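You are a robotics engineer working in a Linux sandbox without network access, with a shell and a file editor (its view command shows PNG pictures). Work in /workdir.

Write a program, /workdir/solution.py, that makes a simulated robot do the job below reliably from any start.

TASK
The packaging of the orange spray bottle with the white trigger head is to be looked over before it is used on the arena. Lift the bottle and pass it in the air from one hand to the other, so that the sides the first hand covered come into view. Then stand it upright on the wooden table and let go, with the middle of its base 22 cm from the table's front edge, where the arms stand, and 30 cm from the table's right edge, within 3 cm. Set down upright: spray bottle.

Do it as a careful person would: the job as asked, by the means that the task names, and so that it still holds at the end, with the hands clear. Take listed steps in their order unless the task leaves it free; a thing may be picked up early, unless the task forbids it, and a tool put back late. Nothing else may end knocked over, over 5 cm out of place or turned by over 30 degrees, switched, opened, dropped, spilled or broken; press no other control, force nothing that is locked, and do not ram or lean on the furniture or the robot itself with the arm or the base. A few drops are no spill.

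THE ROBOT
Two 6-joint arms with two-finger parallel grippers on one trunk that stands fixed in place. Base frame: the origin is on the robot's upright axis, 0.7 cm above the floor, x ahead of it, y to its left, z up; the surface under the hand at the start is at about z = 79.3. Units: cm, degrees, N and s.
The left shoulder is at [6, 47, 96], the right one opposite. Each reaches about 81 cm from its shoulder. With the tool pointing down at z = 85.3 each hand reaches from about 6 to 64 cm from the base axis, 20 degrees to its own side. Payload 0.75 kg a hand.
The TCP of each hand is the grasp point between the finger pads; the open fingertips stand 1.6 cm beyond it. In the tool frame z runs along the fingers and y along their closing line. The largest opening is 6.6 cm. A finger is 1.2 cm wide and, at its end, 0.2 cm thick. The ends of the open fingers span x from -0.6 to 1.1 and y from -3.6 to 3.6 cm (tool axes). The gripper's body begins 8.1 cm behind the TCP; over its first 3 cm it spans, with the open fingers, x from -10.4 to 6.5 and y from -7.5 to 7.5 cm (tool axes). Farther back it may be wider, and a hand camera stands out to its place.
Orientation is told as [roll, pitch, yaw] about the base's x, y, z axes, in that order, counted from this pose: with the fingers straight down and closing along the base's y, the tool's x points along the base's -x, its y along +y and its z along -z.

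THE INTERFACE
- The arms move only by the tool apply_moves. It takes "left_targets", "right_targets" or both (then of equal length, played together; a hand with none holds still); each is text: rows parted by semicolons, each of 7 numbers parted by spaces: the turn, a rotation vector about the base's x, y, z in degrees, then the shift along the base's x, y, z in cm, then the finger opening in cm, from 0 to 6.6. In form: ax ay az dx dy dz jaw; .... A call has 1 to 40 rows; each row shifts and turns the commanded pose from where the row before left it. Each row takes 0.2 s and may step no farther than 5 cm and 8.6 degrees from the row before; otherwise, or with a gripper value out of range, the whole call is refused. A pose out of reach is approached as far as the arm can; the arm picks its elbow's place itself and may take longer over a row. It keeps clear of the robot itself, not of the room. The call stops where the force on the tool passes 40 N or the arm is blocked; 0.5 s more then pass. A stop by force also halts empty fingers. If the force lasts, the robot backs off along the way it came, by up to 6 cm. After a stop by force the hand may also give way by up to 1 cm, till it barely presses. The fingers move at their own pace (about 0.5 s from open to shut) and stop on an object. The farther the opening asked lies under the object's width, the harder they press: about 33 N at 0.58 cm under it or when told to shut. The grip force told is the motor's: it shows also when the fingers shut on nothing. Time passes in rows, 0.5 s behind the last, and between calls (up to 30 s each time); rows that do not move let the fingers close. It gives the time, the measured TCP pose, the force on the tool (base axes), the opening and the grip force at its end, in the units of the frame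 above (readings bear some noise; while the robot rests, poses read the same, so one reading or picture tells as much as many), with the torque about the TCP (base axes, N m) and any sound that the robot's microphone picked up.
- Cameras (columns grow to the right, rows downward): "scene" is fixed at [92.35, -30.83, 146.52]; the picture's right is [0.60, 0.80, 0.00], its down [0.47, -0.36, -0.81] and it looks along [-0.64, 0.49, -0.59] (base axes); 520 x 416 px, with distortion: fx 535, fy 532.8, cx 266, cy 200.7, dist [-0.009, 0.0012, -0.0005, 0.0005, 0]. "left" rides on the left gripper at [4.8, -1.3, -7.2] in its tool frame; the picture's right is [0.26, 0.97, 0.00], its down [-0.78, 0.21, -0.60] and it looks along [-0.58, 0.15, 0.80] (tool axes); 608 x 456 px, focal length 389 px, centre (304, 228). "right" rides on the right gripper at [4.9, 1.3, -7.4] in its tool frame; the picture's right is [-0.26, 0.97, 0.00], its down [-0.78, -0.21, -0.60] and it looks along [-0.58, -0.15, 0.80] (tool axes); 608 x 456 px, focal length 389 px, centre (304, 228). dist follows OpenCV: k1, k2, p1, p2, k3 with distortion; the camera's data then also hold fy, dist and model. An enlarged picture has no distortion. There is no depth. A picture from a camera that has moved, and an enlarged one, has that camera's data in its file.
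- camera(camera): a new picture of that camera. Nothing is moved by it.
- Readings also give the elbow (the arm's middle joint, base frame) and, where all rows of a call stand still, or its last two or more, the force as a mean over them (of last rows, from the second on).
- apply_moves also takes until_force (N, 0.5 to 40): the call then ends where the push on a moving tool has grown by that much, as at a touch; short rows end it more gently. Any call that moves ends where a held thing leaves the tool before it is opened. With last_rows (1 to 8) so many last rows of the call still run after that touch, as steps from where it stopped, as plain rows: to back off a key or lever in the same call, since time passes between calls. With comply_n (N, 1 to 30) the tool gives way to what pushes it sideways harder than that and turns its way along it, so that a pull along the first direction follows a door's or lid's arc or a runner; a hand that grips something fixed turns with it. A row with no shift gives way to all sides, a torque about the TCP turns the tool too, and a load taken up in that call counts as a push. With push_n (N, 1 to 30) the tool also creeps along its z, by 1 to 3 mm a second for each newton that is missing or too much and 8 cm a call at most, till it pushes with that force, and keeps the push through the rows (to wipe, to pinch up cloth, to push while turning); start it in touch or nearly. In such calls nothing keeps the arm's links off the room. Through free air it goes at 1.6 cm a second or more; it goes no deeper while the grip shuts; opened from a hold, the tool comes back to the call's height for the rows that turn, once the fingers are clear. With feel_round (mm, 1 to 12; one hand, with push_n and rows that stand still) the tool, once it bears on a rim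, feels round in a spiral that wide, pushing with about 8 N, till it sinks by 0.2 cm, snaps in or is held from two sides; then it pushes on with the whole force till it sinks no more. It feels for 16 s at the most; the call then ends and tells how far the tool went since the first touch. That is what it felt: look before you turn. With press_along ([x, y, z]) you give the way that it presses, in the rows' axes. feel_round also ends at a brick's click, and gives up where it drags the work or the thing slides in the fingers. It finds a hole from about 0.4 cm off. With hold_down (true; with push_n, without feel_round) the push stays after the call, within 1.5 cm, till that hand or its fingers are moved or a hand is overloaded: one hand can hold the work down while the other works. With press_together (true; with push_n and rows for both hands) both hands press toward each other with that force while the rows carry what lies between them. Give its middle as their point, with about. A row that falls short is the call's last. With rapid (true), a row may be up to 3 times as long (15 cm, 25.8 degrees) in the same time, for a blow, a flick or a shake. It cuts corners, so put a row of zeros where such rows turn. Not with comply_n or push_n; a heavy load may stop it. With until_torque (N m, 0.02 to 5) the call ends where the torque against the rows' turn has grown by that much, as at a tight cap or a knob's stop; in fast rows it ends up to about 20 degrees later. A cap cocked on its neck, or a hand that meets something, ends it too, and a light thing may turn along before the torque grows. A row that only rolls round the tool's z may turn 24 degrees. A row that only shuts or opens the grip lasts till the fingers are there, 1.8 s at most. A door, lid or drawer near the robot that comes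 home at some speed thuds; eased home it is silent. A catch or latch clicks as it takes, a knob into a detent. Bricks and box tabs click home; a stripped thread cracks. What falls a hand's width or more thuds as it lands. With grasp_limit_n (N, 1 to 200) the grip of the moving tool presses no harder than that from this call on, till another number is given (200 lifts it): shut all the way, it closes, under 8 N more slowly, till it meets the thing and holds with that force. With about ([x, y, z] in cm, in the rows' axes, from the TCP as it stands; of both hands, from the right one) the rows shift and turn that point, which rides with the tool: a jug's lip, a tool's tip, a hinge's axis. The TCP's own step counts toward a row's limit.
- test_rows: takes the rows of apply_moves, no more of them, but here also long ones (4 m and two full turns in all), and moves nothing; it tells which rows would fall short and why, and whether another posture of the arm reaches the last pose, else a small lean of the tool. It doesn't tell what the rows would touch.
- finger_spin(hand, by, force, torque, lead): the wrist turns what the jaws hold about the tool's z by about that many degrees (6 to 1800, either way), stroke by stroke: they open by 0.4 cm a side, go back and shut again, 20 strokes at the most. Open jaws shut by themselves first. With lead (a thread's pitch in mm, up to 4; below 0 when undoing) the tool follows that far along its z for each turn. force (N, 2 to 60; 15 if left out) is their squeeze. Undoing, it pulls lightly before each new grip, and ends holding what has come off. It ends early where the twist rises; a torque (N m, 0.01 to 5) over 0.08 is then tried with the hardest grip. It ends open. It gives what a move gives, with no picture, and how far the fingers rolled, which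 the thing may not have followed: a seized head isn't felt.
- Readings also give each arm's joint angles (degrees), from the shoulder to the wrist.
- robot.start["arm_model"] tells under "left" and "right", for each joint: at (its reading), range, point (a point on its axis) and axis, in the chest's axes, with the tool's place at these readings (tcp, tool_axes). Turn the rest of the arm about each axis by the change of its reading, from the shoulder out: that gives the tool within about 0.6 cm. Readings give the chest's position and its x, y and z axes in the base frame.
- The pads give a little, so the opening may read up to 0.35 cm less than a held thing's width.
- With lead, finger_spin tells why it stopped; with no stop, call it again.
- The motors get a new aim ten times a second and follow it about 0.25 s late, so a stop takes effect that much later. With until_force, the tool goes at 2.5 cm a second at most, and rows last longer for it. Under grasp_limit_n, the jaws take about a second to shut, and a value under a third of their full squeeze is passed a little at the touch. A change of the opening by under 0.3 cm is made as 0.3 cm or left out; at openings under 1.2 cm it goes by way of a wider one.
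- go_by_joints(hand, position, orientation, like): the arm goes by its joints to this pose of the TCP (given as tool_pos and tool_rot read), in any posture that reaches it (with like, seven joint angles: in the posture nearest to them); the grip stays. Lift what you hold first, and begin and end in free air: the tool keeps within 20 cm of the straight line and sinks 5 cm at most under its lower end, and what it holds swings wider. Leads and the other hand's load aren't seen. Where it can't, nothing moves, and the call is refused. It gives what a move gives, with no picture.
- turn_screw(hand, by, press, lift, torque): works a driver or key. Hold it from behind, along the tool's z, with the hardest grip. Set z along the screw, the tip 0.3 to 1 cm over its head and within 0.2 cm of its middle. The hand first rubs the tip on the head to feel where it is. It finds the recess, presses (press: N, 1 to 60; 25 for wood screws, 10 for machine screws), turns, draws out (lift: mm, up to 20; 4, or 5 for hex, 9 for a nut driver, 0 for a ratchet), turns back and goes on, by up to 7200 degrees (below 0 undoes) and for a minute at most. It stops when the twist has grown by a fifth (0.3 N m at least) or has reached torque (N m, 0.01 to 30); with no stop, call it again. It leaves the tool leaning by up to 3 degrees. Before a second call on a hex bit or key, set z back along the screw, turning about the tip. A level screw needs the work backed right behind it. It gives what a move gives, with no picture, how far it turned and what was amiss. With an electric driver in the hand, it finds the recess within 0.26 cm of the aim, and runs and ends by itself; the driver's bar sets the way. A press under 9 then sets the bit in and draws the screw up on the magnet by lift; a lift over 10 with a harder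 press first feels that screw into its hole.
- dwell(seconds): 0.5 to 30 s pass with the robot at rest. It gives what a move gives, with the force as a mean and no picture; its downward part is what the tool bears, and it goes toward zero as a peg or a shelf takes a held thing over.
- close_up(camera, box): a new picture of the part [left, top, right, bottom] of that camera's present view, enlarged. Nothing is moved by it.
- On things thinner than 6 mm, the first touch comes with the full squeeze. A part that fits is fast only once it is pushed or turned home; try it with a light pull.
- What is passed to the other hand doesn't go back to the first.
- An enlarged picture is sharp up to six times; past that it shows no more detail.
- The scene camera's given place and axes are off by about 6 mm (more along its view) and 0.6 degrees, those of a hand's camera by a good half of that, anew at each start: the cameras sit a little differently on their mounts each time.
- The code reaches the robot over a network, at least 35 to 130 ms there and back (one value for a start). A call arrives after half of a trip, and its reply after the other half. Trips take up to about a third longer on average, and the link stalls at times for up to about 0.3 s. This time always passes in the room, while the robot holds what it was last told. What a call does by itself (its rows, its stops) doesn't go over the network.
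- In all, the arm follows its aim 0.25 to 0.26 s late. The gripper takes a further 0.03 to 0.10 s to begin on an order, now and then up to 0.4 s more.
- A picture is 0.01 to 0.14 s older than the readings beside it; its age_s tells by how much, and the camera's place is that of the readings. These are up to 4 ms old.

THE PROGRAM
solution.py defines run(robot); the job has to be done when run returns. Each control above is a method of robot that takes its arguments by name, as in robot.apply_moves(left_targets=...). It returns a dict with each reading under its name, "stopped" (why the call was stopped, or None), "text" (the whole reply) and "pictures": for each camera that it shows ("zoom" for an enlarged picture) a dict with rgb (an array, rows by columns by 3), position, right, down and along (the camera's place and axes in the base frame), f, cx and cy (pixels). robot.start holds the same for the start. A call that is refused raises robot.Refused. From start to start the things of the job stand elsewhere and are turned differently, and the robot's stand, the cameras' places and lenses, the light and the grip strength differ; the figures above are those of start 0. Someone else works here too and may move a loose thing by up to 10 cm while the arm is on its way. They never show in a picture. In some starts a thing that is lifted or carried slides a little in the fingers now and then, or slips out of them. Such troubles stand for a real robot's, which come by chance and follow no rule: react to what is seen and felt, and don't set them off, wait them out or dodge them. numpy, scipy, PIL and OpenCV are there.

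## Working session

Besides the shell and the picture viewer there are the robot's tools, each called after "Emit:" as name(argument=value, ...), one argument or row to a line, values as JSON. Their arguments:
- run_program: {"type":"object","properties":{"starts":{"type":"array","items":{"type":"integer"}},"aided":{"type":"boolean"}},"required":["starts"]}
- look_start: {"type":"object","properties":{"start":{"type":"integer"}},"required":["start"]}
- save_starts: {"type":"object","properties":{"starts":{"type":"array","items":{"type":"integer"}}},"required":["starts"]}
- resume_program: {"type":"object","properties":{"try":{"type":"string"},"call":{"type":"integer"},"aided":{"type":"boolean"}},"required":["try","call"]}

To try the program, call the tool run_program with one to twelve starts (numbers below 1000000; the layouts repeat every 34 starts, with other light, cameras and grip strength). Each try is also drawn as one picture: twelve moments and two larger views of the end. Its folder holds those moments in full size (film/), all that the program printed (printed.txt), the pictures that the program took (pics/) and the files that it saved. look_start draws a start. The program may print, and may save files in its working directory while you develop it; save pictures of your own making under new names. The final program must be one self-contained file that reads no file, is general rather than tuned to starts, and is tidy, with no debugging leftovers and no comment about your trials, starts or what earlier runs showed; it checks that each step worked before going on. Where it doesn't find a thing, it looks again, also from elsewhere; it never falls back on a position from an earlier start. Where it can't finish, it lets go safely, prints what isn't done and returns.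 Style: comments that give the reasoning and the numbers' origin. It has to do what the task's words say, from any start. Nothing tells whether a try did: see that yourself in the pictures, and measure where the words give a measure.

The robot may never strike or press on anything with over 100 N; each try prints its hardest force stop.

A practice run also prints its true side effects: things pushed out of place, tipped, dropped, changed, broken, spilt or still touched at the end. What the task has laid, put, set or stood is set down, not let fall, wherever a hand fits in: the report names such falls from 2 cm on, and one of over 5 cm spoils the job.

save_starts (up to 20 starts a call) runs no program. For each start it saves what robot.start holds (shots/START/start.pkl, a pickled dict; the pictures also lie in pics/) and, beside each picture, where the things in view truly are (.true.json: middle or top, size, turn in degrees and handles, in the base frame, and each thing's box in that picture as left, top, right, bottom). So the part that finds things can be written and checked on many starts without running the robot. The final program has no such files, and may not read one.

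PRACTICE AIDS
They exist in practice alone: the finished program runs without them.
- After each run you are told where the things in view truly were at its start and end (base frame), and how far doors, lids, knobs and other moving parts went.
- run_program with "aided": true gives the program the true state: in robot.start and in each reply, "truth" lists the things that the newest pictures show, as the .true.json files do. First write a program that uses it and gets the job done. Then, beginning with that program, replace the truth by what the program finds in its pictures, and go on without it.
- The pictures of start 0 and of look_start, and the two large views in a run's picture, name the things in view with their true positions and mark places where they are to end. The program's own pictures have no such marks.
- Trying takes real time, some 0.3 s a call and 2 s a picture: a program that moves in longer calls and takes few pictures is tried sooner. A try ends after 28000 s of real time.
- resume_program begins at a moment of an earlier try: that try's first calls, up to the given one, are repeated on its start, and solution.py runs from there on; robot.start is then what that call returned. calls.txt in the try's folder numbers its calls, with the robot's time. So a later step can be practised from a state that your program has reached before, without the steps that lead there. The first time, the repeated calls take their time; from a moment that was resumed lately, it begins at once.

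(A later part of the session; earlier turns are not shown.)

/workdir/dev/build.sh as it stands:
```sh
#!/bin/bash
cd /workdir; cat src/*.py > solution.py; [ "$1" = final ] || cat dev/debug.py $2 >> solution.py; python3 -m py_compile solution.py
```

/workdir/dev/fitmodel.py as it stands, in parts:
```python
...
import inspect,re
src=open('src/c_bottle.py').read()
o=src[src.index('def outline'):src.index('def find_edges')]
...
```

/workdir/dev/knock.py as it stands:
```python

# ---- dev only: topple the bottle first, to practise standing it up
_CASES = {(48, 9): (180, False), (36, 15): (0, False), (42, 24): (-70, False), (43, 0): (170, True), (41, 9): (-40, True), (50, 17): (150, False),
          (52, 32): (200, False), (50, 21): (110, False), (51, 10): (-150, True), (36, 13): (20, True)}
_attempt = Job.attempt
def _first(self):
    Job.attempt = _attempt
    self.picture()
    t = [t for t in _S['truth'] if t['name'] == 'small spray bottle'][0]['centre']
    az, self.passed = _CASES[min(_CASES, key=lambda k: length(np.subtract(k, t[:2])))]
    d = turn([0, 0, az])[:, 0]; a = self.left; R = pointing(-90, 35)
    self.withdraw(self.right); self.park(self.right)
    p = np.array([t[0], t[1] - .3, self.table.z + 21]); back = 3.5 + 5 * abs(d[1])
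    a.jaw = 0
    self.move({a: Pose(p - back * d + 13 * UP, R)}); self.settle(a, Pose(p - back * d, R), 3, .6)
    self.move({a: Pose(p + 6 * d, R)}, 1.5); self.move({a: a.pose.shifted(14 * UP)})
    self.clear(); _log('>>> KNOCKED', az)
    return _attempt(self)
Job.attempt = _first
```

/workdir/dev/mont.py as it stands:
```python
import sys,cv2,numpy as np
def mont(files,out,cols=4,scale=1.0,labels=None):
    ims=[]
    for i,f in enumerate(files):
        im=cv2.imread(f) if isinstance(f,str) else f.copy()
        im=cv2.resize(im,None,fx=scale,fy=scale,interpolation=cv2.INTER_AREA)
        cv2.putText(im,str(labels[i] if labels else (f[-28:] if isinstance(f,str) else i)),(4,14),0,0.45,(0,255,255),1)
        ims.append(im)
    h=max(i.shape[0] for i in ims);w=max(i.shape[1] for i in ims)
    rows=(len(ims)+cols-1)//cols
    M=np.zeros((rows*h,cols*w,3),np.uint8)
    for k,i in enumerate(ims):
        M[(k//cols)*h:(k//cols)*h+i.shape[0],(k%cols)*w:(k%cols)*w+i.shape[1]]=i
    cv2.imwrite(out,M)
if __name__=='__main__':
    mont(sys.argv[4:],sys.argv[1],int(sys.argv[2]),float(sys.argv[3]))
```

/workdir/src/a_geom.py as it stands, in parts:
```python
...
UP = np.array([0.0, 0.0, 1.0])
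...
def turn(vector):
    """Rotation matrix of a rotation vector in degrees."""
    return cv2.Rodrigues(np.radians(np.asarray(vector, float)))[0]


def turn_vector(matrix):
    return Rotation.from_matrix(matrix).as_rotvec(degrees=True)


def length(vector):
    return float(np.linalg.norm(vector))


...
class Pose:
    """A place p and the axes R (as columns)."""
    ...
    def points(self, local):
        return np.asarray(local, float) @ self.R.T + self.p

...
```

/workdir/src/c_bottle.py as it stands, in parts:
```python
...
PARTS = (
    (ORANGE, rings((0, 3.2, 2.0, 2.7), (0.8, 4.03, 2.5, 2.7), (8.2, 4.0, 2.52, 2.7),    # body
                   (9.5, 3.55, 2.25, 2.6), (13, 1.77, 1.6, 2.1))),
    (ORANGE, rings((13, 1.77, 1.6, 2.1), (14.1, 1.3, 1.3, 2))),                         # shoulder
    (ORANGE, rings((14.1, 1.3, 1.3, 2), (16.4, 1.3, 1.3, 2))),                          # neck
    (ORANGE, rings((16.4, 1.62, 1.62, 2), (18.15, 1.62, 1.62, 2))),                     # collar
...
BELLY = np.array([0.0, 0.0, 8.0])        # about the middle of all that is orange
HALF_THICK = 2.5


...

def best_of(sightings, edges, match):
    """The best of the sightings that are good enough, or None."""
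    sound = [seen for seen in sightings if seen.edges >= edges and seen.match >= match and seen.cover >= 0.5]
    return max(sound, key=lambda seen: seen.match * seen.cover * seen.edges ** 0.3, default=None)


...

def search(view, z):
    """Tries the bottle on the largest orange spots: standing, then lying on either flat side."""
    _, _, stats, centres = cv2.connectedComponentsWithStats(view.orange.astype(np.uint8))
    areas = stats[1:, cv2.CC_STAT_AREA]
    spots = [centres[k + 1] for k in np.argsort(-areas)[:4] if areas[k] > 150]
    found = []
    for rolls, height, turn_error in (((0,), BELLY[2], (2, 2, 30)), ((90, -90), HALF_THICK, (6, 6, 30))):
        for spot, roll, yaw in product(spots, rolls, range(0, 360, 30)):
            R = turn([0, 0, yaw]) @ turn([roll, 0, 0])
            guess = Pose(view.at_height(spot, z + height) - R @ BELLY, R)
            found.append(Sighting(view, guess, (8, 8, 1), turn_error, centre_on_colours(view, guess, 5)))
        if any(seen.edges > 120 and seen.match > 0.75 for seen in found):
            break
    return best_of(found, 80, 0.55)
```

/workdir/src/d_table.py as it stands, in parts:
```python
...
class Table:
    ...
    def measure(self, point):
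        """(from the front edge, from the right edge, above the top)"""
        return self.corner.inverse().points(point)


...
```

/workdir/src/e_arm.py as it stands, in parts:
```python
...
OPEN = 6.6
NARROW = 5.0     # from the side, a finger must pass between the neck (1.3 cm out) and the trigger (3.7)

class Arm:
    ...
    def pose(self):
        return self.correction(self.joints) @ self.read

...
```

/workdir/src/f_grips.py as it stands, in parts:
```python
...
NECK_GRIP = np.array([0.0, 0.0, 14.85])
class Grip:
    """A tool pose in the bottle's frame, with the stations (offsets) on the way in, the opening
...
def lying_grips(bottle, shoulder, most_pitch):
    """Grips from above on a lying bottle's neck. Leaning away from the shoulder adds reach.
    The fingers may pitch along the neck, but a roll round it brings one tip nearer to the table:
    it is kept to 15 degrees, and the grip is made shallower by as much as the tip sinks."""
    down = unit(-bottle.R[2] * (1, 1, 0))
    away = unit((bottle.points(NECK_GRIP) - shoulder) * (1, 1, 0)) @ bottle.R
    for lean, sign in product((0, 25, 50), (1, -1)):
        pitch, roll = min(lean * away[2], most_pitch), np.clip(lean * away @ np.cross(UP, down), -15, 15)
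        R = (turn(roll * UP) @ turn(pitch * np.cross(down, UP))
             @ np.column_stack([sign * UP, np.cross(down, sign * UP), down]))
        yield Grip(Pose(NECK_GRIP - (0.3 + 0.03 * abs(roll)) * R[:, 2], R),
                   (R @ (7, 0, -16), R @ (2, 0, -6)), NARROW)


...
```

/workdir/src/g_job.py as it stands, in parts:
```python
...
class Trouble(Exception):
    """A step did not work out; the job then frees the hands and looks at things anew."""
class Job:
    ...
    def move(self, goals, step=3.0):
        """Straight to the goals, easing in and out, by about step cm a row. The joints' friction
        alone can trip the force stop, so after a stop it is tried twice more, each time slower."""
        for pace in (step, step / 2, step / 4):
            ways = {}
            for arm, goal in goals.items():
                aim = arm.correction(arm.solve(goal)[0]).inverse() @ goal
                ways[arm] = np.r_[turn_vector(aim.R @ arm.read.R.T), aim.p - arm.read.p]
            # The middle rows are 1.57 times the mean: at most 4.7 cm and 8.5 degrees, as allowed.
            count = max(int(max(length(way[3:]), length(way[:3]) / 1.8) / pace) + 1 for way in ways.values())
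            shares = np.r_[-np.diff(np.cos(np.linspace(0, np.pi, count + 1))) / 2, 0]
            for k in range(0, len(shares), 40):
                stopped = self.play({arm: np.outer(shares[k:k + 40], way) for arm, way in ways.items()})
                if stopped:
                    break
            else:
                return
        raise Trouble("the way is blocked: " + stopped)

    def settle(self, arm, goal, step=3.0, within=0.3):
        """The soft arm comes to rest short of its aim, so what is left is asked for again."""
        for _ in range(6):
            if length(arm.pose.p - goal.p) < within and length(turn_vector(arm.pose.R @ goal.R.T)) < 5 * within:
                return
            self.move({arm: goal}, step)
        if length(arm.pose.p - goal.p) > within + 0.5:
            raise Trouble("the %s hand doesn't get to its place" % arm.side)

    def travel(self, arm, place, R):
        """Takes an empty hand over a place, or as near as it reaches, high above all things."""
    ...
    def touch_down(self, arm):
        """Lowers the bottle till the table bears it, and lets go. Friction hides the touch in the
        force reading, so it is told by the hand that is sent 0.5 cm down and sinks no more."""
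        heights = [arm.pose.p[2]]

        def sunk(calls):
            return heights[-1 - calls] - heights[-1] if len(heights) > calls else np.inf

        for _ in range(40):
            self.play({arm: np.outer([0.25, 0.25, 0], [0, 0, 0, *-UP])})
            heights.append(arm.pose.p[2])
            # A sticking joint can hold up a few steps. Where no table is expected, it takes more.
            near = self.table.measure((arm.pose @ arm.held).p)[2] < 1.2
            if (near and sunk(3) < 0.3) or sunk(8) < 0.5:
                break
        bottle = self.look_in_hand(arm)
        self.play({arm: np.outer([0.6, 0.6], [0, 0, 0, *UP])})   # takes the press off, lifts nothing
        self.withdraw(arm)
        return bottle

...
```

View /tmp/m.png

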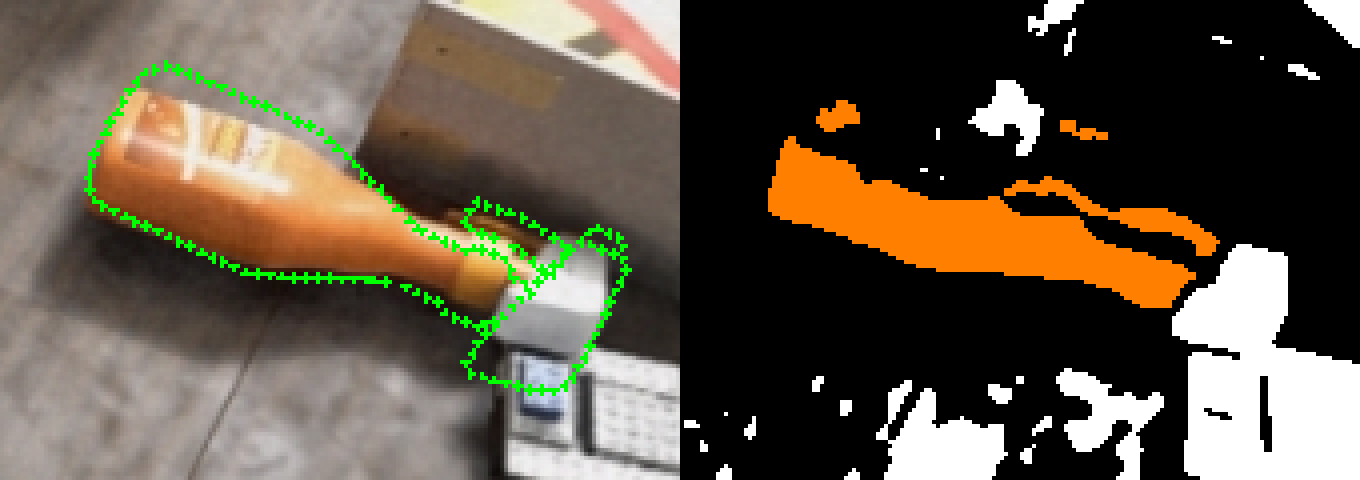

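```bash
cd /workdir && python3 - <<'E'
p='src/f_grips.py'; s=open(p).read()
s=s.replace('''        yield Grip(Pose(NECK_GRIP - (0.3 + 0.03 * abs(roll)) * R[:, 2], R),
                   (R @ (7, 0, -16), R @ (2, 0, -6)), NARROW)
''','''        # To miss the trigger, the fingers keep 0.3 cm away from it and come the last bit straight down.
        place = NECK_GRIP - (0.3, 0, 0.3) - (0.3 + 0.03 * abs(roll)) * down
        yield Grip(Pose(place, R), (R @ (7, 0, -16), turn(roll * UP) @ (-4.5 * down)), NARROW)
''')
open(p,'w').write(s)
p='src/e_arm.py'; s=open(p).read()
s=s.replace("NARROW = 5.0 ","NARROW = 4.5 ")
open(p,'w').write(s)
p='src/c_bottle.py'; s=open(p).read()
s=s.replace('''def best_of(sightings, edges, match):
    """The best of the sightings that are good enough, or None."""
    sound = [seen for seen in sightings if seen.edges >= edges and seen.match >= match and seen.cover >= 0.5]
''','''def best_of(sightings, edges, share):
    """The best sighting, or None, of those in which so many outline points lie on edges and such
    a share of outline and area looks right. Plain views reach 0.8; glare can halve that."""
    sound = [seen for seen in sightings if seen.edges >= edges and min(seen.match, seen.cover) >= share]
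''')
s=s.replace("HALF_THICK = 2.5\n","HALF_THICK = 2.5                         # so high is its axis when it lies on a flat side\n")
s=s.replace('''def search(view, z):''','''def lowest(bottle):
    return min(bottle.points(points)[:, 2].min() for _, points in PARTS)


def search(view, z):''')
open(p,'w').write(s)
p='src/g_job.py'; s=open(p).read()
s=s.replace("near = self.table.measure((arm.pose @ arm.held).p)[2] < 1.2","near = lowest(arm.pose @ arm.held) < self.table.z + 1.2")
s=s.replace('''        alone can trip the force stop, so after a stop it is tried twice more, each time slower."""
        for pace in (step, step / 2, step / 4):''','''        alone can trip the force stop, so after a stop it is tried twice more, each time slower.
        Returns the number of stops."""
        for stops, pace in enumerate((step, step / 2, step / 4)):''')
s=s.replace('''            else:
                return
        raise Trouble("the way is blocked: " + stopped)''','''            else:
                return stops
        raise Trouble("the way is blocked")''')
a=s.index('    def settle'); b=s.index('        if length(arm.pose.p - goal.p) > within + 0.5')
s=s[:a]+'''    def settle(self, arm, goal, step=3.0, within=0.3):
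        """The soft arm comes to rest short of its aim, so what is left is asked for again.
        A second force stop means that something is in the way; then it pushes no more."""
        stops = 0
        for _ in range(6):
            miss = max(length(arm.pose.p - goal.p), length(turn_vector(arm.pose.R @ goal.R.T)) / 5)
            if miss < within or stops > 1:
                break
            stops += self.move({arm: goal}, step)
'''+s[b:]
open(p,'w').write(s)
E
dev/build.sh dev dev/knock.py; sed -n '/KNOCKED/,$p' runs/016_start10/log.txt | head -2 | cut -c1-200
```

```text
>>> KNOCKED -70
  look 35 scene  213 0.91 0.83 mid [42.4 23.1 92.6] foot 81.3 yaw 85 tilt [-0.2 -0.4] tcp  | TRUE mid [42.1 23.6 90.3] foot 79.1 yaw 86 tilt 0
```

Emit:
run_program(
  starts=[0,6,7,1,15],
  aided=true,
)

```text
start 0: the program ran to its end; ended at 338 s after 242 calls; force stops 0; side effects: none; picture: runs/017_start0/film.png
truly, at the start (base frame, cm): small spray bottle middle [48.5, 9.0, 90.5], turned -86.0 degrees; table front strip top [38.7, 35.3, 79.3], turned -86.0 degrees; blue armour brick middle [60.4, 61.5, 83.5], turned 29.0 degrees; trophy cup middle [61.5, -8.3, 84.5], turned -96.0 degrees; small spray bottle trigger middle [48.3, 12.1, 97.3], turned to -0.0 degrees (shut 0.0, open 20.0); green flipper toy robot rear wheels middle [60.8, 61.6, 80.4], turned to -0.0 degrees (shut 0.0, open 360.0); red score dial middle [64.1, -20.9, 81.0], turned to 0.0 degrees (shut 0.0, open 200.0); grey flywheel middle [63.8, 80.0, 83.7], turned to 0.0 degrees (shut 0.0, open 360.0); green flipper toy robot middle [64.0, 63.4, 81.2], turned 29.0 degrees; blue score dial middle [64.6, -30.0, 81.0], turned to 0.0 degrees (shut 0.0, open 200.0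); grey scoop of the green robot middle [65.5, 64.2, 81.7], turned to -0.0 degrees (shut 0.0, open 70.0)
truly, at the end (base frame, cm): small spray bottle middle [49.5, -7.7, 90.5], turned -115.0 degrees; table front strip top [38.7, 35.3, 79.3], turned -86.0 degrees; small spray bottle trigger middle [50.7, -4.9, 97.3], turned to -0.0 degrees (shut 0.0, open 20.0); blue armour brick middle [60.0, 24.1, 83.5], turned 14.0 degrees; white flipper toy robot rear wheels middle [60.4, 24.2, 80.4], turned to -0.0 degrees (shut 0.0, open 360.0); blue score dial middle [64.6, -30.0, 81.0], turned to 0.0 degrees (shut 0.0, open 200.0); white flipper toy robot middle [64.0, 25.1, 81.2], turned 14.0 degrees
truly, parts that move: small spray bottle trigger turns from 0 (shut) to 20 (open) degrees: -0 at the start, -0 to -0 on the way, -0 at the end; green flipper toy robot rear wheels turns from 0 (shut) to 360 (open) degrees: -0 at the start, -0 to -0 on the way, -0 at the end; red score dial turns from 0 (shut) to 200 (open) degrees: 0 at the start, 0 to 0 on the way, 0 at the end; grey flywheel turns from 0 (shut) to 360 (open) degrees: 0 at the start, 0 to 0 on the way, 0 at the end; blue score dial turns from 0 (shut) to 200 (open) degrees: 0 at the start, 0 to 0 on the way, 0 at the end; grey scoop of the green robot turns from 0 (shut) to 70 (open) degrees: -0 at the start, -0 to -0 on the way, -0 at the end; white flipper toy robot rear wheels turns from 0 (shut) to 360 (open) degrees: -0 at the start, -0 to -0 on the way, -0 at the end; grey scoop of the white robot turns from 0 (shut) to 70 (open) degrees: -0 at the start, -0 to -0 on the way, -0 at the end
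Trouble: the bottle isn't where it was
Trouble: the left hand doesn't get to its place
Trouble: the left hand doesn't get to its place
The bottle stands 21.7 cm from the front edge and 30.2 cm from the right edge.
Done: the bottle was passed from hand to hand and stands at its place.

start 6: the program ran to its end; ended at 151 s after 84 calls; force stops 0; side effects: spray tipped; picture: runs/017_start6/film.png
truly, at the start (base frame, cm): small spray bottle middle [43.9, 0.2, 90.9], turned -94.0 degrees; table front strip top [38.9, 26.5, 79.6], turned -94.0 degrees; blue armour brick middle [63.7, 49.7, 83.8], turned 21.0 degrees; trophy cup middle [56.0, -19.7, 84.9], turned -104.0 degrees; small spray bottle trigger middle [44.1, 3.2, 97.7], turned to -0.0 degrees (shut 0.0, open 20.0); grey flywheel middle [69.4, 67.6, 84.0], turned to 0.0 degrees (shut 0.0, open 360.0); red score dial middle [56.9, -32.5, 81.3], turned to 0.0 degrees (shut 0.0, open 200.0); green flipper toy robot middle [67.5, 51.2, 81.5], turned 21.0 degrees; blue score dial middle [56.3, -41.6, 81.3], turned to 0.0 degrees (shut 0.0, open 200.0)
truly, at the end (base frame, cm): small spray bottle middle [28.7, 1.3, 81.9], turned -96.0 degrees; table front strip top [38.9, 26.5, 79.6], turned -94.0 degrees; red score dial middle [56.9, -32.5, 81.3], turned to 0.0 degrees (shut 0.0, open 200.0); trophy cup middle [56.0, -19.7, 84.9], turned -104.0 degrees; blue armour brick middle [63.7, 49.7, 83.8], turned 21.0 degrees; blue armour brick middle [58.6, 12.7, 83.8], turned 6.0 degrees
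truly, parts that move: small spray bottle trigger turns from 0 (shut) to 20 (open) degrees: -0 at the start, -0 to -0 on the way, -0 at the end; grey flywheel turns from 0 (shut) to 360 (open) degrees: 0 at the start, 0 to 0 on the way, 0 at the end; red score dial turns from 0 (shut) to 200 (open) degrees: 0 at the start, 0 to 0 on the way, 0 at the end; blue score dial turns from 0 (shut) to 200 (open) degrees: 0 at the start, 0 to 0 on the way, 0 at the end; grey scoop of the white robot turns from 0 (shut) to 70 (open) degrees: -0 at the start, -0 to -0 on the way, -0 at the end; white flipper toy robot rear wheels turns from 0 (shut) to 360 (open) degrees: -0 at the start, -0 to -0 on the way, -0 at the end; white flipper toy robot front wheels turns from 0 (shut) to 360 (open) degrees: -0 at the start, -0 to -0 on the way, -0 at the end
Trouble: the bottle isn't where it was
Trouble: the bottle isn't where it was
Trouble: the bottle isn't where it was
Trouble: the bottle isn't where it was
Trouble: the bottle isn't where it was
Not done: the bottle was passed from hand to hand, but doesn't stand at its place.

start 7: the program ran to its end; ended at 193 s after 137 calls; force stops 0; side effects: none; picture: runs/017_start7/film.png
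truly, at the start (base frame, cm): small spray bottle middle [51.4, 10.3, 91.8], turned -87.0 degrees; table front strip top [42.4, 35.4, 80.6], turned -87.0 degrees; small spray bottle trigger middle [51.2, 13.4, 98.6], turned to -0.0 degrees (shut 0.0, open 20.0); blue armour brick middle [63.6, 24.0, 84.8], turned 13.0 degrees; white flipper toy robot rear wheels middle [64.0, 24.1, 81.7], turned to -0.0 degrees (shut 0.0, open 360.0)
truly, at the end (base frame, cm): small spray bottle middle [53.7, -7.7, 91.8], turned -146.0 degrees; table front strip top [42.4, 35.4, 80.6], turned -87.0 degrees; small spray bottle trigger middle [56.2, -6.0, 98.6], turned to -0.0 degrees (shut 0.0, open 20.0); blue armour brick middle [63.6, 24.0, 84.8], turned 13.0 degrees; white flipper toy robot rear wheels middle [64.0, 24.1, 81.7], turned to -0.0 degrees (shut 0.0, open 360.0); white flipper toy robot middle [67.6, 24.9, 82.5], turned 13.0 degrees
truly, parts that move: small spray bottle trigger turns from 0 (shut) to 20 (open) degrees: -0 at the start, -0 to -0 on the way, -0 at the end; white flipper toy robot rear wheels turns from 0 (shut) to 360 (open) degrees: -0 at the start, -0 to -0 on the way, -0 at the end; red score dial turns from 0 (shut) to 200 (open) degrees: 0 at the start, 0 to 0 on the way, 0 at the end; grey scoop of the white robot turns from 0 (shut) to 70 (open) degrees: -0 at the start, -0 to -0 on the way, -0 at the end; white flipper toy robot front wheels turns from 0 (shut) to 360 (open) degrees: -0 at the start, -0 to -0 on the way, -0 at the end; blue score dial turns from 0 (shut) to 200 (open) degrees: 0 at the start, 0 to 0 on the way, 0 at the end
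The bottle stands 22.4 cm from the front edge and 30.0 cm from the right edge.
Done: the bottle was passed from hand to hand and stands at its place.

start 1: the program ran to its end; ended at 244 s after 176 calls; force stops 0; side effects: none; picture: runs/017_start1/film.png
truly, at the start (base frame, cm): small spray bottle middle [52.7, 32.4, 91.1], turned -84.0 degrees; table front strip top [38.5, 37.3, 79.8], turned -84.0 degrees; trophy cup middle [63.4, -5.2, 85.1], turned -94.0 degrees
truly, at the end (base frame, cm): small spray bottle middle [50.9, -6.7, 91.1], turned -115.0 degrees; table front strip top [38.5, 37.3, 79.8], turned -84.0 degrees; small spray bottle trigger middle [52.2, -3.9, 97.9], turned to -0.0 degrees (shut 0.0, open 20.0); blue armour brick middle [60.3, 27.2, 84.0], turned 16.0 degrees; white flipper toy robot rear wheels middle [60.7, 27.3, 81.0], turned to -0.0 degrees (shut 0.0, open 360.0); white flipper toy robot middle [64.2, 28.3, 81.7], turned 16.0 degrees; grey scoop of the white robot middle [65.8, 28.8, 82.3], turned to -0.0 degrees (shut 0.0, open 70.0)
truly, parts that move: small spray bottle trigger turns from 0 (shut) to 20 (open) degrees: -0 at the start, -0 to -0 on the way, -0 at the end; red score dial turns from 0 (shut) to 200 (open) degrees: 0 at the start, 0 to 0 on the way, 0 at the end; blue score dial turns from 0 (shut) to 200 (open) degrees: 0 at the start, 0 to 0 on the way, 0 at the end; white flipper toy robot rear wheels turns from 0 (shut) to 360 (open) degrees: -0 at the start, -0 to -0 on the way, -0 at the end; grey scoop of the white robot turns from 0 (shut) to 70 (open) degrees: -0 at the start, -0 to -0 on the way, -0 at the end; white flipper toy robot front wheels turns from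 0 (shut) to 360 (open) degrees: -0 at the start, -0 to -0 on the way, -0 at the end; green flipper toy robot rear wheels turns from 0 (shut) to 360 (open) degrees: -0 at the start, -0 to -0 on the way, -0 at the end
Trouble: the left hand has lost the bottle
The bottle stands 21.1 cm from the front edge and 28.9 cm from the right edge.
Done: the bottle was passed from hand to hand and stands at its place.

start 15: the program ran to its end; ended at 407 s after 242 calls; force stops 0; side effects: none; picture: runs/017_start15/film.png
truly, at the start (base frame, cm): small spray bottle middle [36.9, 13.5, 90.8], turned -84.0 degrees; table front strip top [36.6, 38.3, 79.6], turned -84.0 degrees; small spray bottle trigger middle [36.6, 16.5, 97.6], turned to -0.0 degrees (shut 0.0, open 20.0); blue armour brick middle [58.3, 27.9, 83.7], turned 16.0 degrees; white flipper toy robot rear wheels middle [58.7, 28.0, 80.7], turned to -0.0 degrees (shut 0.0, open 360.0); trophy cup middle [60.9, -4.5, 84.8], turned -94.0 degrees; white flipper toy robot middle [62.2, 29.0, 81.5], turned 16.0 degrees; grey scoop of the white robot middle [63.9, 29.4, 82.0], turned to -0.0 degrees (shut 0.0, open 70.0); red score dial middle [63.9, -17.0, 81.3], turned to 0.0 degrees (shut 0.0, open 200.0); blue score dial middle [64.8, -26.1, 81.3], turned to 0.0 degrees (shut 0.0, open 200.0)
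truly, at the end (base frame, cm): small spray bottle middle [48.7, -4.7, 90.8], turned -105.0 degrees; blue armour brick middle [58.3, 27.9, 83.7], turned 16.0 degrees; small spray bottle trigger middle [49.4, -1.8, 97.6], turned to -0.0 degrees (shut 0.0, open 20.0); white flipper toy robot rear wheels middle [58.7, 28.0, 80.7], turned to -0.0 degrees (shut 0.0, open 360.0); white flipper toy robot middle [62.2, 29.0, 81.5], turned 16.0 degrees; grey scoop of the white robot middle [63.9, 29.4, 82.0], turned to -0.0 degrees (shut 0.0, open 70.0); white flipper toy robot front wheels middle [62.9, 29.1, 80.7], turned to -0.0 degrees (shut 0.0, open 360.0); blue score dial middle [64.8, -26.1, 81.3], turned to 0.0 degrees (shut 0.0, open 200.0)
truly, parts that move: small spray bottle trigger turns from 0 (shut) to 20 (open) degrees: -0 at the start, -0 to -0 on the way, -0 at the end; white flipper toy robot rear wheels turns from 0 (shut) to 360 (open) degrees: -0 at the start, -0 to -0 on the way, -0 at the end; grey scoop of the white robot turns from 0 (shut) to 70 (open) degrees: -0 at the start, -0 to -0 on the way, -0 at the end; red score dial turns from 0 (shut) to 200 (open) degrees: 0 at the start, 0 to 0 on the way, 0 at the end; blue score dial turns from 0 (shut) to 200 (open) degrees: 0 at the start, 0 to 0 on the way, 0 at the end; white flipper toy robot front wheels turns from 0 (shut) to 360 (open) degrees: -0 at the start, -0 to -0 on the way, -0 at the end; green flipper toy robot rear wheels turns from 0 (shut) to 360 (open) degrees: -0 at the start, -0 to -0 on the way, -0 at the end; dial turns from 0 (shut) to 355 (open) degrees: 0 at the start, 0 to 0 on the way, 0 at the end
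Trouble: the bottle is nowhere in sight
Trouble: the left hand has lost the bottle
Trouble: the left hand has no proper hold
Trouble: the bottle is nowhere in sight
Trouble: the bottle is nowhere in sight
Trouble: the left hand has no proper hold
The bottle stands 21.7 cm from the front edge and 29.5 cm from the right edge.
Done: the bottle was passed from hand to hand and stands at its place.
```

```bash
cd /workdir && for s in 0 6 15; do echo == $s; grep -B3 "Trouble" runs/017_start$s/log.txt | cut -c1-190 | head -$([ $s = 6 ] && echo 5 || echo 20); done; python3 dev/mont.py /tmp/m.png 3 0.8 $(for s in 0 6 15; do grep BAD runs/017_start$s/log.txt | head -$([ $s = 15 ] && echo 4 || echo 1) | awk -v s=$s '{printf "runs/017_start%s/fit_%03d_%s.jpg ", s,$2,$3}'; done)
```

```text
== 0
#43 66s l 5 [ 0.9 -1.3 -4.6] -> [30.1  8.1 81.9] F [-5. 11.  5.] w 4.5 0.1 
#44 67s l 2 [-0.1 -0.2 -0.3] -> [30.1  7.9 81.6] F [-4. 11.  5.] w 4.5 0.1 
  look 45 left BAD 76 0.40 0.74 mid [33.   7.  81.6] foot 82.4 yaw 90 tilt [  0.4 -94.4] tcp [-0.3 -0.8 14.6] | TRUE mid [32.7  6.9 81.5] foot 77.7 yaw 91 tilt 95
>>> Trouble: the bottle isn't where it was
--
#103 156s l 19 [-4.5 12.6 -1.4] -> [ 44.6  12.4 107.3] F [ 13. -12.  -4.] w 2.36 33.2 
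#104 157s l 19 [-4.4 12.5 -1.3] -> [ 44.6  12.6 107.4] F [ 14. -12.  -5.] w 2.36 33.0 
#105 158s l 19 [-4.3 12.4 -1.4] -> [ 44.4  12.6 107.3] F [ 13. -13.  -4.] w 2.36 32.9 
>>> Trouble: the left hand doesn't get to its place
--
#145 213s l 17 [0.2 0.2 0.7] -> [ 40.7   8.4 107.4] F [ 13. -13.  -5.] w 2.36 33.3 
#146 215s l 17 [0.5 0.5 0.7] -> [ 40.4   8.2 107.3] F [ 10. -12.  -6.] w 2.36 33.1 
#147 217s l 17 [0.9 0.7 0.8] -> [ 40.    7.9 107.4] F [ 10. -12.  -5.] w 2.36 33.3 
>>> Trouble: the left hand doesn't get to its place
== 6
#37 59s r 2 [-0.1  0.1  0.8] -> [ 28.1  -2.5 114.2] F [ -5. -16. -13.] w 6.61 0.1 
#38 61s r 7 [  0.   -0.2 -15.8] -> [28.  -2.8 98.5] F [ 4. 12.  5.] w 4.49 0.2 
  look 39 right BAD 98 0.46 0.40 mid [29.1 -0.2 82. ] foot 83.0 yaw 83 tilt [-12.1 -94.4] tcp [ -1.9 -16.8  10.3] | TRUE mid [28.6  0.5 81.9] foot 78.1 yaw 84 tilt 95
>>> Trouble: the bottle isn't where it was
--
== 15
#47 83s r 12 [  5.6 -31.2   0. ] -> [ 48.4 -45.9 116.8] F [-14.   8.  -6.] w 6.6 0.0 
  look 48 right BAD 61 0.94 0.60 mid [54.6 13.8 82.6] foot 83.0 yaw 107 tilt [-26.8  88.1] tcp [-52.4  34.  -13.1] | TRUE mid [54.7 14.7 81.8] foot 78.1 yaw 112 tilt 95
  look 49 scene BAD 123 0.51 0.56 mid [52.8 15.4 82.7] foot 83.5 yaw 114 tilt [-38.2  85.8] tcp  | TRUE mid [54.7 14.7 81.8] foot 78.1 yaw 112 tilt 95
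>>> Trouble: the bottle is nowhere in sight
--
  look 63 left  61 0.75 0.90 mid [53.6 13.9 82.3] foot 83.2 yaw 112 tilt [-36.5  87.4] tcp [ 0.2  0.6 14.9] | TRUE mid [54.8 14.2 81.9] foot 78.3 yaw 110 tilt 94
#64 110s l 5 [-0.5 -0.2  2. ] -> [56.8 15.  82.8] F [ 21. -11.  -3.] w 2.99 26.3 
#65 112s l 6 [-0.9 -0.6  4.3] -> [55.9 14.1 86.9] F [-7.  3. -2.] w 0.0 25.6 stopped in row 6 (left hand): the held thing left the tool; the commanded p
>>> Trouble: the left hand has lost the bottle
--
  look 83 left  104 0.80 0.89 mid [52.6 13.6 82.1] foot 83.2 yaw 110 tilt [-33.3  89.4] tcp [-0.1  1.1 14.7] | TRUE mid [53.8 13.9 81.8] foot 78.1 yaw 110 tilt 95
#84 144s l 2 [-0.1 -0.2 -0.4] -> [56.1 14.2 82.6] F [-22.  13.   2.] w 4.52 0.8 
#85 146s l 3 [0. 0. 0.] -> [56.2 14.2 82.5] F [-18.  11.   2.] w 3.43 32.6 
>>> Trouble: the left hand has no proper hold
--
#104 189s r 12 [  5.6 -31.5   0.1] -> [ 48.3 -46.2 117. ] F [-15.   8.  -7.] w 6.6 0.1 
  look 105 right BAD 59 0.77 0.58 mid [53.6 12.8 82.6] foot 83.2 yaw 103 tilt [-21.3  90.5] tcp [-55.4  30.8  -9. ] | TRUE mid [53.7 13.7 81.8] foot 78.1 yaw 107 tilt 95
  look 106 scene BAD 118 0.50 0.54 mid [52.1 14.1 82.7] foot 83.4 yaw 109 tilt [-29.9  88.7] tcp  | TRUE mid [53.7 13.7 81.8] foot 78.1 yaw 107 tilt 95
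>>> Trouble: the bottle is nowhere in sight
--
```

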